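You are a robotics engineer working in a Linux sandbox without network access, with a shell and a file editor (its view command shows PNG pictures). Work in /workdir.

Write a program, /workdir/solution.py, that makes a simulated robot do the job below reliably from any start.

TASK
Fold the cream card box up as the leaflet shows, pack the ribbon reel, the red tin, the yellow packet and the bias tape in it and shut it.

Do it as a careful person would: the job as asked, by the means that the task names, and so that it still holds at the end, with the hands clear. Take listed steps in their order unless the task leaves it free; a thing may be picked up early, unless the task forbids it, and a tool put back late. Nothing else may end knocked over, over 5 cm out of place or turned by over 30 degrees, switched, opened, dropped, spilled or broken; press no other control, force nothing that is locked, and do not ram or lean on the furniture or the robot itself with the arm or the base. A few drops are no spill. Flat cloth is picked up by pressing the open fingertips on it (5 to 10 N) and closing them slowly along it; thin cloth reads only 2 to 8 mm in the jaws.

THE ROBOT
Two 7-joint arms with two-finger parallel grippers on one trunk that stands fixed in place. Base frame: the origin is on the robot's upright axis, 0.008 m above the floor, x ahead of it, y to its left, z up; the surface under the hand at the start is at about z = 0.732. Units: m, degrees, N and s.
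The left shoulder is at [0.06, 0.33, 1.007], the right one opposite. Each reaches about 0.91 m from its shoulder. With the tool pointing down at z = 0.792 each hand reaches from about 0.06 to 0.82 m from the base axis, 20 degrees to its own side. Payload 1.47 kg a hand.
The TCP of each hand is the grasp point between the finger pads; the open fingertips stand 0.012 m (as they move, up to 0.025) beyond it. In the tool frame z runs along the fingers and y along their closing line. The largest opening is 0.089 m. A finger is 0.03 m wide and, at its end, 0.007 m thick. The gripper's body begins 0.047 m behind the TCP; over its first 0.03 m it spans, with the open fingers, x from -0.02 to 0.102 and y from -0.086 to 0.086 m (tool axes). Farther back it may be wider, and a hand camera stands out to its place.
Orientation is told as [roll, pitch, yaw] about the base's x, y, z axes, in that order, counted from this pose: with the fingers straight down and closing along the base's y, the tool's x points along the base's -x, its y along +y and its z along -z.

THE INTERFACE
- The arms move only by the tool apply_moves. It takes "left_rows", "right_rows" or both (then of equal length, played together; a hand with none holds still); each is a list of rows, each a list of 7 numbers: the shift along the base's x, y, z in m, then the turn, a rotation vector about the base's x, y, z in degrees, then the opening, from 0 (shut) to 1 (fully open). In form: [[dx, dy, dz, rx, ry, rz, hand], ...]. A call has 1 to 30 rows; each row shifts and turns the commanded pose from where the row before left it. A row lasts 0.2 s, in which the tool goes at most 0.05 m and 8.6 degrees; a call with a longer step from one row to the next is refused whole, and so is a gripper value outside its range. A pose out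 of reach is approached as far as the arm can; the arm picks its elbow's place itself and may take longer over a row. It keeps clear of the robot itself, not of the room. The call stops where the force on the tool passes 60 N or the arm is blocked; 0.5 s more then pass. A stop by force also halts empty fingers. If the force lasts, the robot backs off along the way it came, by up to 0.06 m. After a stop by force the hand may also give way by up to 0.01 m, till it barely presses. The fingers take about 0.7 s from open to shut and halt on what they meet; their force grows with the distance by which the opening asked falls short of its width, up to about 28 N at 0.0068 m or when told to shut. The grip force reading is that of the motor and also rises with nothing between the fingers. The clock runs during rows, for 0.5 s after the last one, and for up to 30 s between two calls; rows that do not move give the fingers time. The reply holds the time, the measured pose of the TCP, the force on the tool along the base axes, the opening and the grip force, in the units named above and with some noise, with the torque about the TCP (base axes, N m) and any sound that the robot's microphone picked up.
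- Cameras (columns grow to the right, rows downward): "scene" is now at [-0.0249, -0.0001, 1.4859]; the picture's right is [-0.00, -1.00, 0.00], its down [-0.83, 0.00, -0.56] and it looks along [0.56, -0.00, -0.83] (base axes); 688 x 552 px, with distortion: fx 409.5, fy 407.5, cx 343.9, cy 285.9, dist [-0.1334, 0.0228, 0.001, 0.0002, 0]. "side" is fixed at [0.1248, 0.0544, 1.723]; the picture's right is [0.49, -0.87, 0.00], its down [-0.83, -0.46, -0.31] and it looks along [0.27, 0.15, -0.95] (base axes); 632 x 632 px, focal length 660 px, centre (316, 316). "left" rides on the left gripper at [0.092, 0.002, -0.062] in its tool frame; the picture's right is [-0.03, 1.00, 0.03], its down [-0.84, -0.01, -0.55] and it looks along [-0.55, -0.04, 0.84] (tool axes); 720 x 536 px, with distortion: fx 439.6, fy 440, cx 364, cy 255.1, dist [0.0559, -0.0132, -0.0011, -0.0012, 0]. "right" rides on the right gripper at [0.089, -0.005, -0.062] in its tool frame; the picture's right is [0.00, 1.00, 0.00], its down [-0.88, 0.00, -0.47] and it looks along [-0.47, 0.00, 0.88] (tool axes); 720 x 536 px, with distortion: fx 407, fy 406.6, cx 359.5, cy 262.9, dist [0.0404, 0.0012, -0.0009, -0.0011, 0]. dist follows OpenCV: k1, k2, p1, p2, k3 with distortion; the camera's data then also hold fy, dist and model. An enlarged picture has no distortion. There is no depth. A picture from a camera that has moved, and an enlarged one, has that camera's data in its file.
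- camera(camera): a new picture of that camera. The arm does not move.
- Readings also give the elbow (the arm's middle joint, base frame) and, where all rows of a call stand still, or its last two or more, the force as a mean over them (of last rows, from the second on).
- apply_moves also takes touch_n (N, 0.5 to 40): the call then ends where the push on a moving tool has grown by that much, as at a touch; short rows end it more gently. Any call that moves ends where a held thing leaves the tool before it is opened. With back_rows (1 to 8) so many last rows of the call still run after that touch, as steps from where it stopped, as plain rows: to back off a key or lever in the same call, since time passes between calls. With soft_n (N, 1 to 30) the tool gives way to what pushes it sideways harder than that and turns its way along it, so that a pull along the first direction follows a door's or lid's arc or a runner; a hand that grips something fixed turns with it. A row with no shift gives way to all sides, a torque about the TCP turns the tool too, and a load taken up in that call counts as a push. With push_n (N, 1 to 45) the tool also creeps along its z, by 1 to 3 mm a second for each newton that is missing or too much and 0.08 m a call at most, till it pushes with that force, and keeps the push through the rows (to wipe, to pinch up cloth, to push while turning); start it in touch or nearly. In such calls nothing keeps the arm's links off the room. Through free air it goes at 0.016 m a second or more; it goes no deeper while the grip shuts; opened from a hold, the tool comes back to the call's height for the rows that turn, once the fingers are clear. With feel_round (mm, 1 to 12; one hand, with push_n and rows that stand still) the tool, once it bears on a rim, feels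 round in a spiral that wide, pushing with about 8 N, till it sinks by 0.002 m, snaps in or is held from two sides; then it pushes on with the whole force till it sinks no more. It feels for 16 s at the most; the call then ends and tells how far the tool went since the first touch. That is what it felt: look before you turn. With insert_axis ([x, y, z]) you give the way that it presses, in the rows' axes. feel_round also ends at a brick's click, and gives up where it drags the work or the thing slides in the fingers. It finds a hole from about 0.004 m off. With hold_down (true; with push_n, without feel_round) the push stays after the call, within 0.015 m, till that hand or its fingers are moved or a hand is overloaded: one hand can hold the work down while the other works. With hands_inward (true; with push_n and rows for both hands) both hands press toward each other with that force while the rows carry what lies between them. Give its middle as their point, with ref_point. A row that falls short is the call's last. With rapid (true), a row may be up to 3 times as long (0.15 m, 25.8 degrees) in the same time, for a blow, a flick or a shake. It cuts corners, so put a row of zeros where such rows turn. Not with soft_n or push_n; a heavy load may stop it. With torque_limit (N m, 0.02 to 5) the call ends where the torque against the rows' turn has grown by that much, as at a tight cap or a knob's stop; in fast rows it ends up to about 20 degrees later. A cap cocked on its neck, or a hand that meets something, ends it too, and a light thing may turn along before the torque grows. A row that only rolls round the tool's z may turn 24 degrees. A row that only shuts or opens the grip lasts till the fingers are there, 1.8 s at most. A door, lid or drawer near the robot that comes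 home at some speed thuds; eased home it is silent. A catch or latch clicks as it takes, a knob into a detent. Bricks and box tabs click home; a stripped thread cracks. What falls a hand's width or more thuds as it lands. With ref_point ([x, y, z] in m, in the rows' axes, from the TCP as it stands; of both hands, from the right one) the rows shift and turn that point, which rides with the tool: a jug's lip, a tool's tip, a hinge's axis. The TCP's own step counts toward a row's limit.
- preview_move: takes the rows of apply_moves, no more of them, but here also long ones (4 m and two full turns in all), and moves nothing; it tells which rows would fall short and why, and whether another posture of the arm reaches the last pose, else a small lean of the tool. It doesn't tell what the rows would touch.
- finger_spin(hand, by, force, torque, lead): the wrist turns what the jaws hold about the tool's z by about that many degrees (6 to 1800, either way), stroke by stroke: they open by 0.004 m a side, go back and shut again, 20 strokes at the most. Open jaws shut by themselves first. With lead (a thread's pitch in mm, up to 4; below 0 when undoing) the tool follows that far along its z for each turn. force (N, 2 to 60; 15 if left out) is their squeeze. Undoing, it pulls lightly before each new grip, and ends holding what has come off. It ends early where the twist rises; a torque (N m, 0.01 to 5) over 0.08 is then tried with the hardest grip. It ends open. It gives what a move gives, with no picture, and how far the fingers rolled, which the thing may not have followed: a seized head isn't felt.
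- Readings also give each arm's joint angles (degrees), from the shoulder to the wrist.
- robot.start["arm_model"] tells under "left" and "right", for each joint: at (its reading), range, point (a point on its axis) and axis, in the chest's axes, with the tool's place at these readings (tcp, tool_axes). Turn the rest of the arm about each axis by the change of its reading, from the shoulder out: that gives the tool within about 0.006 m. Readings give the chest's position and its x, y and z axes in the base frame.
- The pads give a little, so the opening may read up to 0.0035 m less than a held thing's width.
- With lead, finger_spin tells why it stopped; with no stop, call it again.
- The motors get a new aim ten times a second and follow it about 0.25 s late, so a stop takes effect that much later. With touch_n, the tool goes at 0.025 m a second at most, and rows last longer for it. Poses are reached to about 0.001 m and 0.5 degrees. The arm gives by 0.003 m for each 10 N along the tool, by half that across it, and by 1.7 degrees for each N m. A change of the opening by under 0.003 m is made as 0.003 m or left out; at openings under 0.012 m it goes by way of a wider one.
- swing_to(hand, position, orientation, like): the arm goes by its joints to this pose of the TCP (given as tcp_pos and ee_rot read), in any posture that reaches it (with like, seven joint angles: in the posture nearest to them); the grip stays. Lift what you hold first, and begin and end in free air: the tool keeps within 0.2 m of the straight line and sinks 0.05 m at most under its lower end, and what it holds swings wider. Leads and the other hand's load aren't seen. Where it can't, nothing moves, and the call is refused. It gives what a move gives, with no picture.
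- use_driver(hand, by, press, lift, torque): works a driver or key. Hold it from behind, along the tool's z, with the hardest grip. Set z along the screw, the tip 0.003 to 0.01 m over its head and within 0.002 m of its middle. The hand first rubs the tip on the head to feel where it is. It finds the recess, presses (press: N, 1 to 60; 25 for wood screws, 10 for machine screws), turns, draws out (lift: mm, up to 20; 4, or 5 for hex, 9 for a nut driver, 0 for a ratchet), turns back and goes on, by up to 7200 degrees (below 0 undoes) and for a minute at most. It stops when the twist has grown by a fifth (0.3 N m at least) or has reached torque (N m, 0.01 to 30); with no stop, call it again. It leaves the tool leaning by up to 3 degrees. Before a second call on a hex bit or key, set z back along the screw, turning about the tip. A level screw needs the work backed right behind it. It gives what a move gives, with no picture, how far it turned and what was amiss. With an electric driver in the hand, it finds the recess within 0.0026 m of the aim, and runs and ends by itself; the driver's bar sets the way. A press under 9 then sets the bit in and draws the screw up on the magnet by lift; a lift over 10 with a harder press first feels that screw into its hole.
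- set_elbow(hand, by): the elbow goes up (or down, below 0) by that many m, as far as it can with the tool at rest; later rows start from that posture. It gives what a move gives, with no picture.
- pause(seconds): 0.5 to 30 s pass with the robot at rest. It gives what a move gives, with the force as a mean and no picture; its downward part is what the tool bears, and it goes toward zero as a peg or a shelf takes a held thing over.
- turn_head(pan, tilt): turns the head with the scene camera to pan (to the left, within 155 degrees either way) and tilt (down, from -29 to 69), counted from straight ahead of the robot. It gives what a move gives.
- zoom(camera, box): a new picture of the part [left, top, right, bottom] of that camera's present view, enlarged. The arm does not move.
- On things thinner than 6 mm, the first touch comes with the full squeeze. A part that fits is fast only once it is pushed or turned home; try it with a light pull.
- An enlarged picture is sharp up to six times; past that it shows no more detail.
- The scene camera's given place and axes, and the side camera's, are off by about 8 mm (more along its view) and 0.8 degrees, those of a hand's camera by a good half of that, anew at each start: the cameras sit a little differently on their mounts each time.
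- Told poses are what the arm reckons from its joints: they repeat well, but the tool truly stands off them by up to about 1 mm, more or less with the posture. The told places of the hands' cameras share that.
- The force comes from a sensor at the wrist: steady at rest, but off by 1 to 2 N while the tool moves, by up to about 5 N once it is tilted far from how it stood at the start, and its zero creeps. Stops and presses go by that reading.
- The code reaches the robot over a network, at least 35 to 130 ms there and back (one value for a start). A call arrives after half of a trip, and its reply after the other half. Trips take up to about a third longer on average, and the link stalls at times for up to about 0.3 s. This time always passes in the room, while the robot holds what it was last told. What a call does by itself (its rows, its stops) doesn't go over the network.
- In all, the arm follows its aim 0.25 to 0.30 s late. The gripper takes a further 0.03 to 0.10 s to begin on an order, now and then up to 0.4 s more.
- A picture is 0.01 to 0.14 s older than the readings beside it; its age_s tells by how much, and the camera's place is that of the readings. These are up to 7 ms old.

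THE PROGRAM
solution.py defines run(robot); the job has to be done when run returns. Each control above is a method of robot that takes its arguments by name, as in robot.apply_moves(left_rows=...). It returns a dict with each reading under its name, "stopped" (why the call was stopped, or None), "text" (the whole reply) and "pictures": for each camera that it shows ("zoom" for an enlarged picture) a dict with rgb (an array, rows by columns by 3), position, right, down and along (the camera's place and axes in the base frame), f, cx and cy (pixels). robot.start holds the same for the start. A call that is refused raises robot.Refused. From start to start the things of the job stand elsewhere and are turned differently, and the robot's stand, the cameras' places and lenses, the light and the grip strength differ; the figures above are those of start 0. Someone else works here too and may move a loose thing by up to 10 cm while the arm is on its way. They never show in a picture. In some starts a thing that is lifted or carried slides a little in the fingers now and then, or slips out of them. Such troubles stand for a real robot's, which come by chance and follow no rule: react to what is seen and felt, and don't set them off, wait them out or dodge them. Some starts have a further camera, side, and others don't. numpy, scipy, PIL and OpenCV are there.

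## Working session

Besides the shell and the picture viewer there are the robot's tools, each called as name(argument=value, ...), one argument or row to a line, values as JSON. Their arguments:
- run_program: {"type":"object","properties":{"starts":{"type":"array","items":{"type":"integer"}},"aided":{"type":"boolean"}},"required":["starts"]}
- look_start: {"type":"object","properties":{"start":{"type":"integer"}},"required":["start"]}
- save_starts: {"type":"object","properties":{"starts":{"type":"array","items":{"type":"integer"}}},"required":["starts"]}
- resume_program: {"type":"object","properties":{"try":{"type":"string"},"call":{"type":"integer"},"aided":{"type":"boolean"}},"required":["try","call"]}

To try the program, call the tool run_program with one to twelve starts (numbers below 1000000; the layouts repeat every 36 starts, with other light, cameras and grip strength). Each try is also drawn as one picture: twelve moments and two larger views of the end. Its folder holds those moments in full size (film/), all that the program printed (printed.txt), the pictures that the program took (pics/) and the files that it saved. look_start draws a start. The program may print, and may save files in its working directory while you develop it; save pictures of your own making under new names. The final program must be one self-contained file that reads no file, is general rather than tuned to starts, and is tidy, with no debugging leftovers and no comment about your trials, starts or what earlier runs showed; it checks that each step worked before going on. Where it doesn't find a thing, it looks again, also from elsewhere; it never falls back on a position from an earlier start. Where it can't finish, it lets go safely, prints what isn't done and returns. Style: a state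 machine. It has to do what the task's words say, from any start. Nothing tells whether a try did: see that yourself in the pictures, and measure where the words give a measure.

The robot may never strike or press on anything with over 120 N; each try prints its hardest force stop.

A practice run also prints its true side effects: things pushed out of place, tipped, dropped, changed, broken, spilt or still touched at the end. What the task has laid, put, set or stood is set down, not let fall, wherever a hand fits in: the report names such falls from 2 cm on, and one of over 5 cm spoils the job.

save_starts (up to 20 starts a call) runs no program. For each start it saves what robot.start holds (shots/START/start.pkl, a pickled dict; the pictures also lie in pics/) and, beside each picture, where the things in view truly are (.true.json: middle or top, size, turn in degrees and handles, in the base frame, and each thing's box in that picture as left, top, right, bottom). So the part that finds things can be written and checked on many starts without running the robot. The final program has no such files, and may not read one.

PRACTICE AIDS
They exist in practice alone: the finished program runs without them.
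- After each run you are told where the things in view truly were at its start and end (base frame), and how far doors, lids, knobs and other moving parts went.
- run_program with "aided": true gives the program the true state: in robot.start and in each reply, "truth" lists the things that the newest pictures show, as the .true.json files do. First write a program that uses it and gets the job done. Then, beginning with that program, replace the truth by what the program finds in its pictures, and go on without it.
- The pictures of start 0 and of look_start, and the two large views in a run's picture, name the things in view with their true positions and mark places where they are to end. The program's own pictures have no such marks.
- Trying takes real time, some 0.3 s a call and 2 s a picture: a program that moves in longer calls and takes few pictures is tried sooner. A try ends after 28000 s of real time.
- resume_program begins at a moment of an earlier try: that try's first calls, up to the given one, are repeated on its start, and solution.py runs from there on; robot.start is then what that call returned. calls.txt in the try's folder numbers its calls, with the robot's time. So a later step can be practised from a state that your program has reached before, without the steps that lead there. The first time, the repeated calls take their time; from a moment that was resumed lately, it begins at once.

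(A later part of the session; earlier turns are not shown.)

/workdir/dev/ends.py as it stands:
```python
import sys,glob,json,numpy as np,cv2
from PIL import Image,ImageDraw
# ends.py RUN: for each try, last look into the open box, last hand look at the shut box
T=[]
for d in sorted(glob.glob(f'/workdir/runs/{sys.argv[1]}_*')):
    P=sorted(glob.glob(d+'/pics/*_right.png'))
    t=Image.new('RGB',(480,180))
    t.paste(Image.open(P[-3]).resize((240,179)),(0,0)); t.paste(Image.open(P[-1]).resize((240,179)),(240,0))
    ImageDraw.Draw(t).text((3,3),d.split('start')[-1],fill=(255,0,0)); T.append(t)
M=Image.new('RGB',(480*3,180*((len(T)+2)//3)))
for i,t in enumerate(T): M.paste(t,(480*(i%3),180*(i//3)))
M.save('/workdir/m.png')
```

View /workdir/m.png

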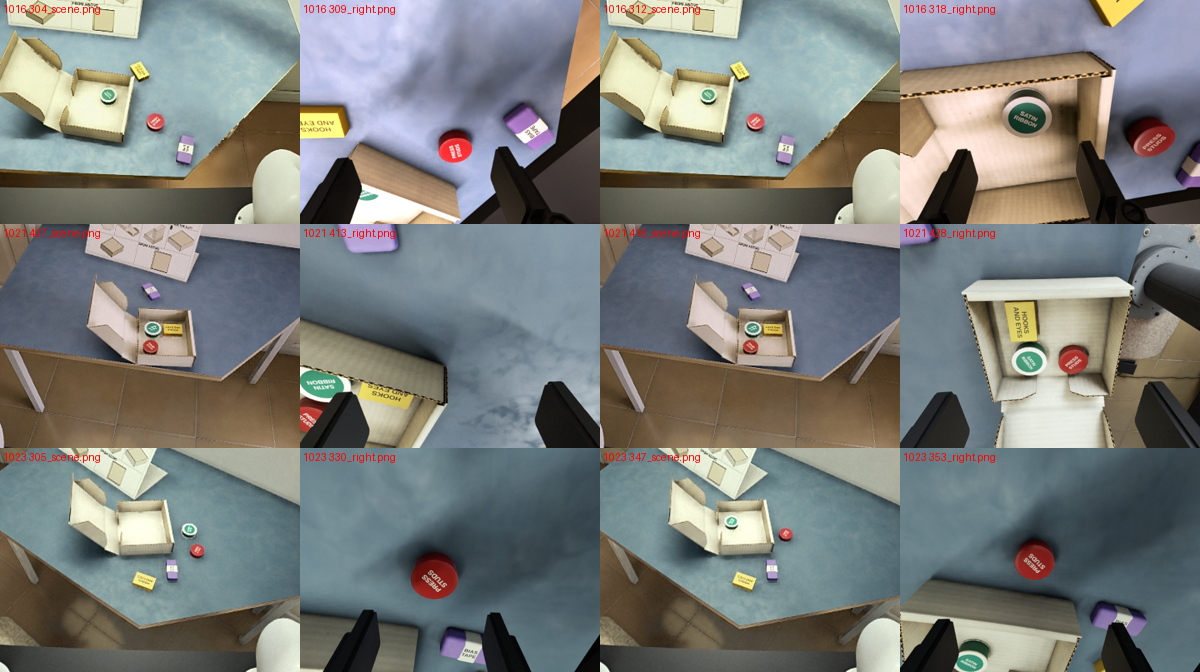

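run_program(
  starts=[1024,1025,1026,1027,1028,1029,1030,1031,1032,1033,1034,1035],
)

```text
start 1024: the program ran to its end; ended at 837 s after 399 calls; force stops 0; side effects: none; picture: runs/117_start1024/film.png
truly, at the start (base frame, m): cream card box middle [0.6, 0.146, 0.744], turned -1.0 degrees; ribbon reel middle [0.738, -0.099, 0.752], turned -32.0 degrees; cream card box inside top [0.6, 0.147, 0.745], turned -1.0 degrees; red tin middle [0.524, -0.112, 0.751], turned 117.0 degrees; yellow packet middle [0.632, -0.101, 0.75], turned -152.0 degrees; bias tape middle [0.817, -0.009, 0.752], turned -76.0 degrees; cream card box left back ear middle [0.489, 0.256, 0.744], turned to 0.0 degrees (shut 90.0, open 0.0); cream card box left side middle [0.487, 0.148, 0.744], turned to -0.0 degrees (shut 90.0, open 0.0); cream card box left lid wing middle [0.502, 0.363, 0.744], turned to 0.0 degrees (shut 90.0, open 0.0); cream card box left front ear middle [0.484, 0.041, 0.744], turned to -0.0 degrees (shut 90.0, open 0.0); cream card box back wall middle [0.602, 0.254, 0.744], turned to -0.0 degrees (shut 90.0, open 0.0); cream card box inner wall middle [0.596, -0.022, 0.744], turned to -0.0 degrees (shut 90.0, open 0.0); cream card box lid middle [0.605, 0.357, 0.744], turned to 0.0 degrees (shut 90.0, open 0.0); cream card box front wall middle [0.597, 0.037, 0.744], turned to -0.0 degrees (shut 90.0, open 0.0); cream card box wall top middle [0.597, 0.008, 0.744], turned to -0.0 degrees (shut 90.0, open 0.0)
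truly, at the end (base frame, m): cream card box middle [0.553, -0.06, 0.744], turned 4.0 degrees; ribbon reel middle [0.582, -0.024, 0.755], turned -28.0 degrees; cream card box inside top [0.553, -0.059, 0.745], turned 4.0 degrees; red tin middle [0.516, -0.024, 0.754], turned 107.0 degrees; yellow packet middle [0.592, -0.087, 0.753], turned -85.0 degrees; bias tape middle [0.517, -0.088, 0.755], turned -85.0 degrees
truly, parts that move: cream card box left back ear turns from 90 (shut) to 0 (open) degrees: 0 at the start, -30.7 to 171.8 on the way, 89.4 at the end; cream card box left side turns from 90 (shut) to 0 (open) degrees: -0 at the start, -0.7 to 147.5 on the way, 89.4 at the end; cream card box left lid wing turns from 90 (shut) to 0 (open) degrees: 0 at the start, 0 to 158 on the way, 93.5 at the end; cream card box left front ear turns from 90 (shut) to 0 (open) degrees: -0 at the start, -30.8 to 171.7 on the way, 89.6 at the end; cream card box back wall turns from 90 (shut) to 0 (open) degrees: -0 at the start, -0.3 to 90.5 on the way, 87.2 at the end; cream card box inner wall turns from 90 (shut) to 0 (open) degrees: -0 at the start, -0.1 to 123 on the way, 93.3 at the end; cream card box lid turns from 90 (shut) to 0 (open) degrees: 0 at the start, -0.1 to 93.2 on the way, 93.2 at the end; cream card box front wall turns from 90 (shut) to 0 (open) degrees: -0 at the start, -0 to 90.6 on the way, 89.5 at the end
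The box is folded, packed and shut.

start 1025: the program ran to its end; ended at 762 s after 366 calls; force stops 0; side effects: none; picture: runs/117_start1025/film.png
truly, at the start (base frame, m): cream card box middle [0.554, 0.186, 0.734], turned -35.0 degrees; ribbon reel middle [0.333, -0.005, 0.742], turned -14.0 degrees; cream card box inside top [0.555, 0.188, 0.735], turned -35.0 degrees; red tin middle [0.5, -0.202, 0.742], turned -4.0 degrees; yellow packet middle [0.421, -0.118, 0.74], turned 154.0 degrees; bias tape middle [0.569, -0.137, 0.741], turned -57.0 degrees; cream card box back wall middle [0.616, 0.275, 0.734], turned to -0.0 degrees (shut 90.0, open 0.0); cream card box left back ear middle [0.523, 0.339, 0.734], turned to 0.0 degrees (shut 90.0, open 0.0); cream card box right back ear middle [0.708, 0.21, 0.734], turned to 0.0 degrees (shut 90.0, open 0.0); cream card box left side middle [0.461, 0.251, 0.734], turned to -0.0 degrees (shut 90.0, open 0.0); cream card box right side middle [0.647, 0.121, 0.734], turned to -0.0 degrees (shut 90.0, open 0.0); cream card box lid middle [0.675, 0.359, 0.734], turned to 0.0 degrees (shut 90.0, open 0.0); cream card box front wall middle [0.492, 0.098, 0.734], turned to -0.0 degrees (shut 90.0, open 0.0); cream card box left lid wing middle [0.593, 0.421, 0.734], turned to 0.0 degrees (shut 90.0, open 0.0); cream card box right lid wing middle [0.761, 0.303, 0.734], turned to 0.0 degrees (shut 90.0, open 0.0); cream card box wall top middle [0.475, 0.073, 0.734], turned to -0.0 degrees (shut 90.0, open 0.0)
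truly, at the end (base frame, m): cream card box middle [0.454, 0.006, 0.734], turned -11.0 degrees; ribbon reel middle [0.492, 0.03, 0.745], turned -86.0 degrees; cream card box inside top [0.454, 0.007, 0.735], turned -11.0 degrees; red tin middle [0.427, 0.049, 0.745], turned -29.0 degrees; yellow packet middle [0.484, -0.032, 0.743], turned 79.0 degrees; bias tape middle [0.411, -0.012, 0.744], turned -101.0 degrees
truly, parts that move: cream card box back wall turns from 90 (shut) to 0 (open) degrees: -0 at the start, -0.1 to 90.6 on the way, 87.1 at the end; cream card box left back ear turns from 90 (shut) to 0 (open) degrees: 0 at the start, -37.1 to 171.9 on the way, 89.4 at the end; cream card box right back ear turns from 90 (shut) to 0 (open) degrees: 0 at the start, -43.8 to 172 on the way, 89.5 at the end; cream card box left side turns from 90 (shut) to 0 (open) degrees: -0 at the start, -0.1 to 149 on the way, 89.5 at the end; cream card box right side turns from 90 (shut) to 0 (open) degrees: -0 at the start, -0 to 150.8 on the way, 90.2 at the end; cream card box lid turns from 90 (shut) to 0 (open) degrees: 0 at the start, 0 to 93.1 on the way, 93.1 at the end; cream card box front wall turns from 90 (shut) to 0 (open) degrees: -0 at the start, -0 to 90.6 on the way, 89.5 at the end; cream card box left lid wing turns from 90 (shut) to 0 (open) degrees: 0 at the start, 0 to 155.5 on the way, 91.7 at the end
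The box is folded, packed and shut.

start 1026: the program ran to its end; ended at 810 s after 382 calls; force stops 0; side effects: none; picture: runs/117_start1026/film.png
truly, at the start (base frame, m): cream card box middle [0.6, 0.151, 0.742], turned -55.0 degrees; ribbon reel middle [0.377, -0.12, 0.751], turned 32.0 degrees; cream card box inside top [0.602, 0.152, 0.744], turned -55.0 degrees; red tin middle [0.389, -0.033, 0.75], turned 97.0 degrees; yellow packet middle [0.511, -0.064, 0.749], turned 126.0 degrees; bias tape middle [0.501, -0.171, 0.75], turned -145.0 degrees; cream card box left front ear middle [0.447, 0.181, 0.742], turned to -0.0 degrees (shut 90.0, open 0.0); cream card box left side middle [0.535, 0.243, 0.742], turned to -0.0 degrees (shut 90.0, open 0.0); cream card box front wall middle [0.512, 0.088, 0.742], turned to -0.0 degrees (shut 90.0, open 0.0); cream card box wall top middle [0.488, 0.071, 0.742], turned to -0.0 degrees (shut 90.0, open 0.0); cream card box inner wall middle [0.464, 0.054, 0.742], turned to -0.0 degrees (shut 90.0, open 0.0); cream card box right front ear middle [0.578, -0.003, 0.742], turned to -0.0 degrees (shut 90.0, open 0.0); cream card box left back ear middle [0.622, 0.305, 0.742], turned to 0.0 degrees (shut 90.0, open 0.0); cream card box back wall middle [0.688, 0.214, 0.742], turned to -0.0 degrees (shut 90.0, open 0.0)
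truly, at the end (base frame, m): cream card box middle [0.61, -0.046, 0.742], turned 25.0 degrees; ribbon reel middle [0.625, -0.004, 0.754], turned 26.0 degrees; cream card box inside top [0.61, -0.044, 0.744], turned 25.0 degrees; red tin middle [0.562, -0.027, 0.753], turned 105.0 degrees; yellow packet middle [0.657, -0.058, 0.752], turned 115.0 degrees; bias tape middle [0.586, -0.089, 0.753], turned 115.0 degrees
truly, parts that move: cream card box left front ear turns from 90 (shut) to 0 (open) degrees: -0 at the start, -29.7 to 172 on the way, 89.6 at the end; cream card box left side turns from 90 (shut) to 0 (open) degrees: -0 at the start, -0 to 147.3 on the way, 89.9 at the end; cream card box front wall turns from 90 (shut) to 0 (open) degrees: -0 at the start, -0 to 90.7 on the way, 89.5 at the end; cream card box wall top turns from 90 (shut) to 0 (open) degrees: -0 at the start, -0 to 85.7 on the way, 83.7 at the end; cream card box inner wall turns from 90 (shut) to 0 (open) degrees: -0 at the start, -0 to 134.9 on the way, 95.4 at the end; cream card box right front ear turns from 90 (shut) to 0 (open) degrees: -0 at the start, -48.3 to 172 on the way, 89.6 at the end; cream card box left back ear turns from 90 (shut) to 0 (open) degrees: 0 at the start, -29.7 to 172 on the way, 89.5 at the end; cream card box back wall turns from 90 (shut) to 0 (open) degrees: -0 at the start, -0.1 to 90.5 on the way, 87.7 at the end
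Setback in laying the blank within reach: the move was stopped: stopped in row 6 (right hand): the held thing left the tool; the commanded pose is now the measured one.
The box is folded, packed and shut.

start 1027: the program ran to its end; ended at 677 s after 328 calls; force stops 0; side effects: none; picture: runs/117_start1027/film.png
truly, at the start (base frame, m): cream card box middle [0.439, 0.161, 0.742], turned 6.0 degrees; ribbon reel middle [0.43, -0.151, 0.751], turned 91.0 degrees; cream card box inside top [0.439, 0.163, 0.744], turned 6.0 degrees; red tin middle [0.376, -0.062, 0.75], turned -77.0 degrees; yellow packet middle [0.511, -0.095, 0.75], turned -133.0 degrees; bias tape middle [0.622, -0.059, 0.75], turned -65.0 degrees; cream card box right side middle [0.552, 0.173, 0.742], turned to -0.0 degrees (shut 90.0, open 0.0); cream card box front wall middle [0.451, 0.053, 0.742], turned to -0.0 degrees (shut 90.0, open 0.0); cream card box back wall middle [0.428, 0.269, 0.742], turned to -0.0 degrees (shut 90.0, open 0.0); cream card box right front ear middle [0.563, 0.066, 0.742], turned to -0.0 degrees (shut 90.0, open 0.0); cream card box left side middle [0.327, 0.15, 0.742], turned to -0.0 degrees (shut 90.0, open 0.0); cream card box wall top middle [0.454, 0.024, 0.742], turned to -0.0 degrees (shut 90.0, open 0.0); cream card box right back ear middle [0.541, 0.28, 0.742], turned to 0.0 degrees (shut 90.0, open 0.0); cream card box inner wall middle [0.457, -0.005, 0.742], turned to -0.0 degrees (shut 90.0, open 0.0); cream card box left front ear middle [0.338, 0.043, 0.742], turned to -0.0 degrees (shut 90.0, open 0.0); cream card box left back ear middle [0.316, 0.257, 0.742], turned to 0.0 degrees (shut 90.0, open 0.0)
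truly, at the end (base frame, m): cream card box middle [0.462, 0.054, 0.742], turned 16.0 degrees; ribbon reel middle [0.483, 0.089, 0.754], turned 78.0 degrees; cream card box inside top [0.462, 0.056, 0.744], turned 16.0 degrees; red tin middle [0.419, 0.079, 0.753], turned -105.0 degrees; yellow packet middle [0.508, 0.032, 0.753], turned 107.0 degrees; bias tape middle [0.432, 0.016, 0.753], turned -73.0 degrees; cream card box left back ear middle [0.385, 0.113, 0.769], turned to 89.5 degrees (shut 90.0, open 0.0); cream card box back wall middle [0.439, 0.133, 0.769], turned to 87.7 degrees (shut 90.0, open 0.0)
truly, parts that move: cream card box right side turns from 90 (shut) to 0 (open) degrees: -0 at the start, -0 to 149.1 on the way, 89.6 at the end; cream card box front wall turns from 90 (shut) to 0 (open) degrees: -0 at the start, -0 to 90.6 on the way, 89.5 at the end; cream card box back wall turns from 90 (shut) to 0 (open) degrees: -0 at the start, -0.1 to 90.5 on the way, 87.7 at the end; cream card box right front ear turns from 90 (shut) to 0 (open) degrees: -0 at the start, -37.2 to 172 on the way, 89.6 at the end; cream card box left side turns from 90 (shut) to 0 (open) degrees: -0 at the start, -0 to 147.4 on the way, 89.3 at the end; cream card box wall top turns from 90 (shut) to 0 (open) degrees: -0 at the start, -0.2 to 86.5 on the way, 82.6 at the end; cream card box right back ear turns from 90 (shut) to 0 (open) degrees: 0 at the start, -37.1 to 171 on the way, 89.5 at the end; cream card box inner wall turns from 90 (shut) to 0 (open) degrees: -0 at the start, -0 to 127.4 on the way, 96.6 at the end
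The box is folded, packed and shut.

start 1028: the program ran to its end; ended at 790 s after 379 calls; force stops 0; side effects: none; picture: runs/117_start1028/film.png
truly, at the start (base frame, m): cream card box middle [0.55, 0.173, 0.745], turned -7.0 degrees; ribbon reel middle [0.604, -0.174, 0.753], turned 110.0 degrees; cream card box inside top [0.55, 0.174, 0.746], turned -7.0 degrees; red tin middle [0.394, 0.034, 0.753], turned 7.0 degrees; yellow packet middle [0.524, -0.072, 0.752], turned -93.0 degrees; bias tape middle [0.42, -0.171, 0.752], turned -68.0 degrees; cream card box left side middle [0.438, 0.186, 0.745], turned to -0.0 degrees (shut 90.0, open 0.0); cream card box left back ear middle [0.451, 0.293, 0.745], turned to 0.0 degrees (shut 90.0, open 0.0); cream card box inner wall middle [0.53, 0.006, 0.745], turned to -0.0 degrees (shut 90.0, open 0.0); cream card box left front ear middle [0.425, 0.079, 0.745], turned to -0.0 degrees (shut 90.0, open 0.0); cream card box back wall middle [0.563, 0.28, 0.745], turned to -0.0 degrees (shut 90.0, open 0.0); cream card box wall top middle [0.534, 0.035, 0.745], turned to -0.0 degrees (shut 90.0, open 0.0); cream card box left lid wing middle [0.474, 0.398, 0.745], turned to 0.0 degrees (shut 90.0, open 0.0); cream card box front wall middle [0.537, 0.065, 0.745], turned to -0.0 degrees (shut 90.0, open 0.0); cream card box lid middle [0.575, 0.382, 0.745], turned to 0.0 degrees (shut 90.0, open 0.0); cream card box right side middle [0.662, 0.159, 0.745], turned to -0.0 degrees (shut 90.0, open 0.0)
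truly, at the end (base frame, m): cream card box middle [0.441, 0.039, 0.745], turned 4.0 degrees; ribbon reel middle [0.472, 0.073, 0.756], turned 97.0 degrees; cream card box inside top [0.441, 0.041, 0.746], turned 4.0 degrees; red tin middle [0.405, 0.076, 0.756], turned -4.0 degrees; yellow packet middle [0.483, 0.011, 0.755], turned -86.0 degrees; bias tape middle [0.405, 0.013, 0.755], turned -86.0 degrees; cream card box left back ear middle [0.378, 0.113, 0.772], turned to 89.7 degrees (shut 90.0, open 0.0)
truly, parts that move: cream card box left side turns from 90 (shut) to 0 (open) degrees: -0 at the start, -0 to 146.8 on the way, 89 at the end; cream card box left back ear turns from 90 (shut) to 0 (open) degrees: 0 at the start, -27.9 to 171 on the way, 89.7 at the end; cream card box inner wall turns from 90 (shut) to 0 (open) degrees: -0 at the start, -0 to 120.1 on the way, 95.6 at the end; cream card box left front ear turns from 90 (shut) to 0 (open) degrees: -0 at the start, -27.9 to 171.7 on the way, 89.6 at the end; cream card box back wall turns from 90 (shut) to 0 (open) degrees: -0 at the start, -0.1 to 90.5 on the way, 87 at the end; cream card box wall top turns from 90 (shut) to 0 (open) degrees: -0 at the start, -0 to 86.5 on the way, 83.6 at the end; cream card box left lid wing turns from 90 (shut) to 0 (open) degrees: 0 at the start, 0 to 156.4 on the way, 91.6 at the end; cream card box front wall turns from 90 (shut) to 0 (open) degrees: -0 at the start, -0 to 90.5 on the way, 89.5 at the end
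Setback in packing the items: the ribbon reel is not in the fingers.
The box is folded, packed and shut.

start 1029: the program ran to its end; ended at 778 s after 363 calls; force stops 0; side effects: none; picture: runs/117_start1029/film.png
truly, at the start (base frame, m): cream card box middle [0.576, 0.167, 0.738], turned 8.0 degrees; ribbon reel middle [0.377, -0.109, 0.746], turned -82.0 degrees; cream card box inside top [0.576, 0.168, 0.74], turned 8.0 degrees; red tin middle [0.591, -0.174, 0.745], turned -18.0 degrees; yellow packet middle [0.375, 0.031, 0.744], turned -92.0 degrees; bias tape middle [0.446, -0.031, 0.746], turned 94.0 degrees; cream card box left side middle [0.464, 0.152, 0.738], turned to -0.0 degrees (shut 90.0, open 0.0); cream card box left back ear middle [0.45, 0.258, 0.738], turned to 0.0 degrees (shut 90.0, open 0.0); cream card box left front ear middle [0.478, 0.045, 0.738], turned to -0.0 degrees (shut 90.0, open 0.0); cream card box back wall middle [0.562, 0.274, 0.738], turned to -0.0 degrees (shut 90.0, open 0.0); cream card box left lid wing middle [0.446, 0.366, 0.738], turned to 0.0 degrees (shut 90.0, open 0.0); cream card box front wall middle [0.591, 0.059, 0.738], turned to -0.0 degrees (shut 90.0, open 0.0); cream card box inner wall middle [0.598, 0.0, 0.738], turned to -0.0 degrees (shut 90.0, open 0.0); cream card box lid middle [0.548, 0.376, 0.738], turned to -0.0 degrees (shut 90.0, open 0.0); cream card box wall top middle [0.595, 0.03, 0.738], turned to -0.0 degrees (shut 90.0, open 0.0); cream card box right side middle [0.688, 0.182, 0.738], turned to -0.0 degrees (shut 90.0, open 0.0)
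truly, at the end (base frame, m): cream card box middle [0.514, -0.022, 0.738], turned 5.0 degrees; ribbon reel middle [0.543, 0.013, 0.749], turned -46.0 degrees; cream card box inside top [0.514, -0.021, 0.74], turned 5.0 degrees; red tin middle [0.475, 0.013, 0.748], turned -28.0 degrees; yellow packet middle [0.554, -0.051, 0.747], turned -85.0 degrees; bias tape middle [0.478, -0.053, 0.749], turned 95.0 degrees
truly, parts that move: cream card box left side turns from 90 (shut) to 0 (open) degrees: -0 at the start, -0 to 148.8 on the way, 89.9 at the end; cream card box left back ear turns from 90 (shut) to 0 (open) degrees: 0 at the start, -36.4 to 172 on the way, 89.5 at the end; cream card box left front ear turns from 90 (shut) to 0 (open) degrees: -0 at the start, -36.5 to 170.9 on the way, 89.6 at the end; cream card box back wall turns from 90 (shut) to 0 (open) degrees: -0 at the start, -0.1 to 90.5 on the way, 87.2 at the end; cream card box left lid wing turns from 90 (shut) to 0 (open) degrees: 0 at the start, 0 to 154.3 on the way, 91.4 at the end; cream card box front wall turns from 90 (shut) to 0 (open) degrees: -0 at the start, -0 to 90.6 on the way, 89.5 at the end; cream card box inner wall turns from 90 (shut) to 0 (open) degrees: -0 at the start, -0 to 132.5 on the way, 93.9 at the end; cream card box lid turns from 90 (shut) to 0 (open) degrees: -0 at the start, -0 to 93.4 on the way, 93.4 at the end
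The box is folded, packed and shut.

start 1030: the program ran to its end; ended at 688 s after 322 calls; force stops 0; side effects: none; picture: runs/117_start1030/film.png
truly, at the start (base frame, m): cream card box middle [0.445, 0.124, 0.734], turned -7.0 degrees; ribbon reel middle [0.332, -0.173, 0.742], turned -69.0 degrees; cream card box inside top [0.445, 0.126, 0.736], turned -7.0 degrees; red tin middle [0.593, -0.119, 0.741], turned 35.0 degrees; yellow packet middle [0.392, -0.145, 0.741], turned -53.0 degrees; bias tape middle [0.491, -0.148, 0.741], turned -74.0 degrees; cream card box back wall middle [0.457, 0.231, 0.734], turned to -0.0 degrees (shut 90.0, open 0.0); cream card box left side middle [0.332, 0.137, 0.734], turned to -0.0 degrees (shut 90.0, open 0.0); cream card box left back ear middle [0.345, 0.244, 0.734], turned to 0.0 degrees (shut 90.0, open 0.0); cream card box right side middle [0.557, 0.111, 0.734], turned to -0.0 degrees (shut 90.0, open 0.0); cream card box front wall middle [0.432, 0.016, 0.734], turned to -0.0 degrees (shut 90.0, open 0.0); cream card box right back ear middle [0.569, 0.218, 0.734], turned to 0.0 degrees (shut 90.0, open 0.0); cream card box wall top middle [0.429, -0.013, 0.734], turned to -0.0 degrees (shut 90.0, open 0.0); cream card box left front ear middle [0.32, 0.03, 0.734], turned to -0.0 degrees (shut 90.0, open 0.0); cream card box lid middle [0.469, 0.334, 0.734], turned to 0.0 degrees (shut 90.0, open 0.0); cream card box right front ear middle [0.545, 0.004, 0.734], turned to -0.0 degrees (shut 90.0, open 0.0)
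truly, at the end (base frame, m): cream card box middle [0.442, 0.04, 0.734], turned 5.0 degrees; ribbon reel middle [0.472, 0.075, 0.745], turned -154.0 degrees; cream card box inside top [0.442, 0.042, 0.736], turned 5.0 degrees; red tin middle [0.405, 0.078, 0.744], turned 26.0 degrees; yellow packet middle [0.483, 0.012, 0.744], turned -85.0 degrees; bias tape middle [0.406, 0.01, 0.744], turned -85.0 degrees
truly, parts that move: cream card box back wall turns from 90 (shut) to 0 (open) degrees: -0 at the start, -0.1 to 90.5 on the way, 87.1 at the end; cream card box left side turns from 90 (shut) to 0 (open) degrees: -0 at the start, -0 to 146.8 on the way, 89.1 at the end; cream card box left back ear turns from 90 (shut) to 0 (open) degrees: 0 at the start, -27.9 to 172 on the way, 89.4 at the end; cream card box right side turns from 90 (shut) to 0 (open) degrees: -0 at the start, -0 to 148 on the way, 89.3 at the end; cream card box front wall turns from 90 (shut) to 0 (open) degrees: -0 at the start, -0 to 90.6 on the way, 89.5 at the end; cream card box right back ear turns from 90 (shut) to 0 (open) degrees: 0 at the start, -32.6 to 172 on the way, 89.4 at the end; cream card box wall top turns from 90 (shut) to 0 (open) degrees: -0 at the start, -0 to 88.3 on the way, 84.7 at the end; cream card box left front ear turns from 90 (shut) to 0 (open) degrees: -0 at the start, -27.9 to 171.6 on the way, 89.6 at the end
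The box is folded, packed and shut.

start 1031: the program ran to its end; ended at 816 s after 393 calls; force stops 0; side effects: none; picture: runs/117_start1031/film.png
truly, at the start (base frame, m): cream card box middle [0.485, 0.16, 0.75], turned -13.0 degrees; ribbon reel middle [0.304, -0.022, 0.758], turned 5.0 degrees; cream card box inside top [0.485, 0.162, 0.752], turned -13.0 degrees; red tin middle [0.402, -0.086, 0.758], turned -107.0 degrees; yellow packet middle [0.536, -0.078, 0.757], turned 168.0 degrees; bias tape middle [0.442, -0.169, 0.758], turned 171.0 degrees; cream card box inner wall middle [0.446, -0.003, 0.75], turned to -0.0 degrees (shut 90.0, open 0.0); cream card box left side middle [0.375, 0.186, 0.75], turned to -0.0 degrees (shut 90.0, open 0.0); cream card box left back ear middle [0.4, 0.291, 0.75], turned to 0.0 degrees (shut 90.0, open 0.0); cream card box wall top middle [0.453, 0.026, 0.75], turned to -0.0 degrees (shut 90.0, open 0.0); cream card box back wall middle [0.51, 0.265, 0.75], turned to -0.0 degrees (shut 90.0, open 0.0); cream card box left front ear middle [0.35, 0.081, 0.75], turned to -0.0 degrees (shut 90.0, open 0.0); cream card box front wall middle [0.46, 0.055, 0.75], turned to -0.0 degrees (shut 90.0, open 0.0); cream card box right front ear middle [0.57, 0.029, 0.75], turned to -0.0 degrees (shut 90.0, open 0.0); cream card box left lid wing middle [0.435, 0.392, 0.75], turned to 0.0 degrees (shut 90.0, open 0.0); cream card box lid middle [0.534, 0.366, 0.75], turned to 0.0 degrees (shut 90.0, open 0.0)
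truly, at the end (base frame, m): cream card box middle [0.51, -0.032, 0.75], turned 23.0 degrees; ribbon reel middle [0.526, 0.012, 0.761], turned -17.0 degrees; cream card box inside top [0.509, -0.03, 0.752], turned 23.0 degrees; red tin middle [0.462, -0.013, 0.761], turned -9.0 degrees; yellow packet middle [0.556, -0.045, 0.76], turned 113.0 degrees; bias tape middle [0.485, -0.07, 0.761], turned 113.0 degrees
truly, parts that move: cream card box inner wall turns from 90 (shut) to 0 (open) degrees: -0 at the start, -0 to 132 on the way, 96.9 at the end; cream card box left side turns from 90 (shut) to 0 (open) degrees: -0 at the start, -0 to 150.7 on the way, 90.4 at the end; cream card box left back ear turns from 90 (shut) to 0 (open) degrees: 0 at the start, -43.9 to 172 on the way, 89.5 at the end; cream card box wall top turns from 90 (shut) to 0 (open) degrees: -0 at the start, -0 to 85.6 on the way, 82.2 at the end; cream card box back wall turns from 90 (shut) to 0 (open) degrees: -0 at the start, -0.1 to 90.5 on the way, 87 at the end; cream card box left front ear turns from 90 (shut) to 0 (open) degrees: -0 at the start, -43.9 to 170.6 on the way, 89.6 at the end; cream card box front wall turns from 90 (shut) to 0 (open) degrees: -0 at the start, -0 to 90.7 on the way, 89.5 at the end; cream card box right front ear turns from 90 (shut) to 0 (open) degrees: -0 at the start, -33.4 to 172 on the way, 89.6 at the end
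Setback in shutting the lid: the lid is caught on a wall.
The box is folded, packed and shut.

start 1032: the program ran to its end; ended at 766 s after 369 calls; force stops 0; side effects: none; picture: runs/117_start1032/film.png
truly, at the start (base frame, m): cream card box middle [0.599, 0.17, 0.746], turned 14.0 degrees; ribbon reel middle [0.69, -0.125, 0.754], turned -166.0 degrees; cream card box inside top [0.598, 0.171, 0.747], turned 14.0 degrees; red tin middle [0.441, -0.14, 0.753], turned 10.0 degrees; yellow packet middle [0.577, -0.081, 0.752], turned -14.0 degrees; bias tape middle [0.555, -0.148, 0.753], turned -104.0 degrees; cream card box left back ear middle [0.463, 0.246, 0.746], turned to 0.0 degrees (shut 90.0, open 0.0); cream card box left side middle [0.489, 0.142, 0.746], turned to -0.0 degrees (shut 90.0, open 0.0); cream card box left lid wing middle [0.446, 0.352, 0.746], turned to 0.0 degrees (shut 90.0, open 0.0); cream card box back wall middle [0.572, 0.275, 0.746], turned to -0.0 degrees (shut 90.0, open 0.0); cream card box left front ear middle [0.516, 0.037, 0.746], turned to -0.0 degrees (shut 90.0, open 0.0); cream card box lid middle [0.546, 0.374, 0.746], turned to -0.0 degrees (shut 90.0, open 0.0); cream card box front wall middle [0.626, 0.065, 0.746], turned to -0.0 degrees (shut 90.0, open 0.0); cream card box wall top middle [0.633, 0.036, 0.746], turned to -0.0 degrees (shut 90.0, open 0.0); cream card box right back ear middle [0.681, 0.302, 0.746], turned to 0.0 degrees (shut 90.0, open 0.0); cream card box right side middle [0.708, 0.198, 0.746], turned to -0.0 degrees (shut 90.0, open 0.0)
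truly, at the end (base frame, m): cream card box middle [0.544, -0.013, 0.746], turned 13.0 degrees; ribbon reel middle [0.568, 0.028, 0.757], turned -167.0 degrees; cream card box inside top [0.544, -0.011, 0.747], turned 13.0 degrees; red tin middle [0.501, 0.019, 0.756], turned 13.0 degrees; yellow packet middle [0.587, -0.033, 0.755], turned -77.0 degrees; bias tape middle [0.511, -0.046, 0.756], turned -77.0 degrees
truly, parts that move: cream card box left back ear turns from 90 (shut) to 0 (open) degrees: 0 at the start, -27.9 to 172 on the way, 89.4 at the end; cream card box left side turns from 90 (shut) to 0 (open) degrees: -0 at the start, -0.1 to 146.7 on the way, 89.1 at the end; cream card box left lid wing turns from 90 (shut) to 0 (open) degrees: 0 at the start, 0 to 157.6 on the way, 93.4 at the end; cream card box back wall turns from 90 (shut) to 0 (open) degrees: -0 at the start, -0.1 to 90.5 on the way, 87.2 at the end; cream card box left front ear turns from 90 (shut) to 0 (open) degrees: -0 at the start, -27.9 to 172 on the way, 89.6 at the end; cream card box lid turns from 90 (shut) to 0 (open) degrees: -0 at the start, -0.2 to 92.9 on the way, 92.9 at the end; cream card box front wall turns from 90 (shut) to 0 (open) degrees: -0 at the start, -0 to 90.6 on the way, 89.5 at the end; cream card box wall top turns from 90 (shut) to 0 (open) degrees: -0 at the start, -0 to 88.8 on the way, 85.7 at the end
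The box is folded, packed and shut.

start 1033: the program ran to its end; ended at 768 s after 373 calls; force stops 0; side effects: none; picture: runs/117_start1033/film.png
truly, at the start (base frame, m): cream card box middle [0.482, 0.165, 0.732], turned 35.0 degrees; ribbon reel middle [0.433, -0.058, 0.74], turned -30.0 degrees; cream card box inside top [0.481, 0.167, 0.733], turned 35.0 degrees; red tin middle [0.654, -0.01, 0.74], turned 158.0 degrees; yellow packet middle [0.646, -0.14, 0.739], turned -105.0 degrees; bias tape middle [0.549, -0.07, 0.74], turned -50.0 degrees; cream card box back wall middle [0.419, 0.253, 0.732], turned to -0.0 degrees (shut 90.0, open 0.0); cream card box right side middle [0.574, 0.231, 0.732], turned to -0.0 degrees (shut 90.0, open 0.0); cream card box right back ear middle [0.512, 0.318, 0.732], turned to 0.0 degrees (shut 90.0, open 0.0); cream card box left side middle [0.39, 0.1, 0.732], turned to -0.0 degrees (shut 90.0, open 0.0); cream card box left back ear middle [0.328, 0.187, 0.732], turned to 0.0 degrees (shut 90.0, open 0.0); cream card box front wall middle [0.545, 0.077, 0.732], turned to -0.0 degrees (shut 90.0, open 0.0); cream card box lid middle [0.36, 0.337, 0.732], turned to -0.0 degrees (shut 90.0, open 0.0); cream card box right front ear middle [0.636, 0.143, 0.732], turned to -0.0 degrees (shut 90.0, open 0.0); cream card box right lid wing middle [0.441, 0.399, 0.732], turned to 0.0 degrees (shut 90.0, open 0.0); cream card box wall top middle [0.562, 0.052, 0.732], turned to -0.0 degrees (shut 90.0, open 0.0)
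truly, at the end (base frame, m): cream card box middle [0.483, 0.015, 0.732], turned 5.0 degrees; ribbon reel middle [0.509, 0.05, 0.743], turned -55.0 degrees; cream card box inside top [0.483, 0.017, 0.733], turned 5.0 degrees; red tin middle [0.443, 0.05, 0.743], turned 134.0 degrees; yellow packet middle [0.523, -0.015, 0.742], turned -85.0 degrees; bias tape middle [0.444, -0.015, 0.743], turned -85.0 degrees
truly, parts that move: cream card box back wall turns from 90 (shut) to 0 (open) degrees: -0 at the start, -0.1 to 90.5 on the way, 87.1 at the end; cream card box right side turns from 90 (shut) to 0 (open) degrees: -0 at the start, -0 to 148.9 on the way, 90.3 at the end; cream card box right back ear turns from 90 (shut) to 0 (open) degrees: 0 at the start, -36.4 to 171.3 on the way, 89.5 at the end; cream card box left side turns from 90 (shut) to 0 (open) degrees: -0 at the start, -0 to 149.7 on the way, 90.3 at the end; cream card box left back ear turns from 90 (shut) to 0 (open) degrees: 0 at the start, -40.3 to 172 on the way, 89.5 at the end; cream card box front wall turns from 90 (shut) to 0 (open) degrees: -0 at the start, -0 to 90.6 on the way, 89.5 at the end; cream card box lid turns from 90 (shut) to 0 (open) degrees: -0 at the start, -0 to 93.6 on the way, 93.6 at the end; cream card box right front ear turns from 90 (shut) to 0 (open) degrees: -0 at the start, -36.5 to 172 on the way, 89.6 at the end
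The box is folded, packed and shut.

start 1034: the program ran to its end; ended at 776 s after 355 calls; force stops 0; side effects: none; picture: runs/117_start1034/film.png
truly, at the start (base frame, m): cream card box middle [0.54, 0.165, 0.741], turned -4.0 degrees; ribbon reel middle [0.541, -0.118, 0.75], turned 85.0 degrees; cream card box inside top [0.54, 0.166, 0.742], turned -4.0 degrees; red tin middle [0.773, -0.149, 0.749], turned 110.0 degrees; yellow packet middle [0.65, -0.126, 0.749], turned -8.0 degrees; bias tape middle [0.649, -0.03, 0.749], turned -177.0 degrees; cream card box left side middle [0.427, 0.173, 0.741], turned to -0.0 degrees (shut 90.0, open 0.0); cream card box left front ear middle [0.419, 0.065, 0.741], turned to -0.0 degrees (shut 90.0, open 0.0); cream card box left back ear middle [0.435, 0.28, 0.741], turned to 0.0 degrees (shut 90.0, open 0.0); cream card box front wall middle [0.532, 0.057, 0.741], turned to -0.0 degrees (shut 90.0, open 0.0); cream card box wall top middle [0.53, 0.027, 0.741], turned to -0.0 degrees (shut 90.0, open 0.0); cream card box back wall middle [0.548, 0.273, 0.741], turned to -0.0 degrees (shut 90.0, open 0.0); cream card box inner wall middle [0.528, -0.002, 0.741], turned to -0.0 degrees (shut 90.0, open 0.0); cream card box right side middle [0.653, 0.157, 0.741], turned to -0.0 degrees (shut 90.0, open 0.0); cream card box right front ear middle [0.645, 0.049, 0.741], turned to -0.0 degrees (shut 90.0, open 0.0); cream card box left lid wing middle [0.453, 0.386, 0.741], turned to 0.0 degrees (shut 90.0, open 0.0)
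truly, at the end (base frame, m): cream card box middle [0.495, 0.02, 0.741], turned 10.0 degrees; ribbon reel middle [0.518, 0.055, 0.753], turned 65.0 degrees; cream card box inside top [0.495, 0.022, 0.742], turned 10.0 degrees; red tin middle [0.454, 0.052, 0.752], turned 104.0 degrees; yellow packet middle [0.537, -0.005, 0.752], turned -80.0 degrees; bias tape middle [0.46, -0.013, 0.752], turned 100.0 degrees
truly, parts that move: cream card box left side turns from 90 (shut) to 0 (open) degrees: -0 at the start, -0 to 150.3 on the way, 89.5 at the end; cream card box left front ear turns from 90 (shut) to 0 (open) degrees: -0 at the start, -42.3 to 172 on the way, 89.6 at the end; cream card box left back ear turns from 90 (shut) to 0 (open) degrees: 0 at the start, -42.3 to 172 on the way, 89.4 at the end; cream card box front wall turns from 90 (shut) to 0 (open) degrees: -0 at the start, -0 to 90.6 on the way, 89.5 at the end; cream card box wall top turns from 90 (shut) to 0 (open) degrees: -0 at the start, -0.1 to 85.4 on the way, 82.7 at the end; cream card box back wall turns from 90 (shut) to 0 (open) degrees: -0 at the start, -0.1 to 90.6 on the way, 87.1 at the end; cream card box inner wall turns from 90 (shut) to 0 (open) degrees: -0 at the start, -0.1 to 130.8 on the way, 96.5 at the end; cream card box right side turns from 90 (shut) to 0 (open) degrees: -0 at the start, -0 to 147.4 on the way, 89.9 at the end
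The box is folded, packed and shut.

start 1035: the program ran to its end; ended at 792 s after 372 calls; force stops 0; side effects: none; picture: runs/117_start1035/film.png
truly, at the start (base frame, m): cream card box middle [0.526, 0.139, 0.747], turned -79.0 degrees; ribbon reel middle [0.297, -0.032, 0.756], turned -136.0 degrees; cream card box inside top [0.527, 0.139, 0.749], turned -79.0 degrees; red tin middle [0.526, -0.181, 0.755], turned 161.0 degrees; yellow packet middle [0.474, -0.099, 0.755], turned -106.0 degrees; bias tape middle [0.375, -0.055, 0.755], turned -168.0 degrees; cream card box front wall middle [0.42, 0.118, 0.747], turned to -0.0 degrees (shut 90.0, open 0.0); cream card box wall top middle [0.39, 0.112, 0.747], turned to -0.0 degrees (shut 90.0, open 0.0); cream card box inner wall middle [0.361, 0.106, 0.747], turned to -0.0 degrees (shut 90.0, open 0.0); cream card box left front ear middle [0.398, 0.229, 0.747], turned to -0.0 degrees (shut 90.0, open 0.0); cream card box left side middle [0.504, 0.25, 0.747], turned to -0.0 degrees (shut 90.0, open 0.0); cream card box right front ear middle [0.442, 0.007, 0.747], turned to -0.0 degrees (shut 90.0, open 0.0); cream card box right side middle [0.548, 0.028, 0.747], turned to -0.0 degrees (shut 90.0, open 0.0); cream card box back wall middle [0.632, 0.16, 0.747], turned to -0.0 degrees (shut 90.0, open 0.0); cream card box left back ear middle [0.609, 0.27, 0.747], turned to 0.0 degrees (shut 90.0, open 0.0); cream card box right back ear middle [0.653, 0.049, 0.747], turned to 0.0 degrees (shut 90.0, open 0.0)
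truly, at the end (base frame, m): cream card box middle [0.496, -0.004, 0.747], turned 10.0 degrees; ribbon reel middle [0.519, 0.033, 0.759], turned -170.0 degrees; cream card box inside top [0.496, -0.003, 0.749], turned 10.0 degrees; red tin middle [0.453, 0.028, 0.758], turned 156.0 degrees; yellow packet middle [0.539, -0.029, 0.758], turned -79.0 degrees; bias tape middle [0.462, -0.037, 0.758], turned 100.0 degrees
truly, parts that move: cream card box front wall turns from 90 (shut) to 0 (open) degrees: -0 at the start, -0 to 90.6 on the way, 89.5 at the end; cream card box wall top turns from 90 (shut) to 0 (open) degrees: -0 at the start, -0 to 88.6 on the way, 85.7 at the end; cream card box inner wall turns from 90 (shut) to 0 (open) degrees: -0 at the start, -0 to 114.6 on the way, 93.5 at the end; cream card box left front ear turns from 90 (shut) to 0 (open) degrees: -0 at the start, -37.6 to 169.6 on the way, 89.6 at the end; cream card box left side turns from 90 (shut) to 0 (open) degrees: -0 at the start, -0.1 to 149.1 on the way, 89.7 at the end; cream card box right front ear turns from 90 (shut) to 0 (open) degrees: -0 at the start, -29.5 to 172 on the way, 89.6 at the end; cream card box right side turns from 90 (shut) to 0 (open) degrees: -0 at the start, -0 to 147.3 on the way, 89.4 at the end; cream card box back wall turns from 90 (shut) to 0 (open) degrees: -0 at the start, -0.1 to 90.5 on the way, 87.1 at the end
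The box is folded, packed and shut.
```

```bash
cd /workdir; python3 dev/ends.py 117
```

```text
(no output)
```

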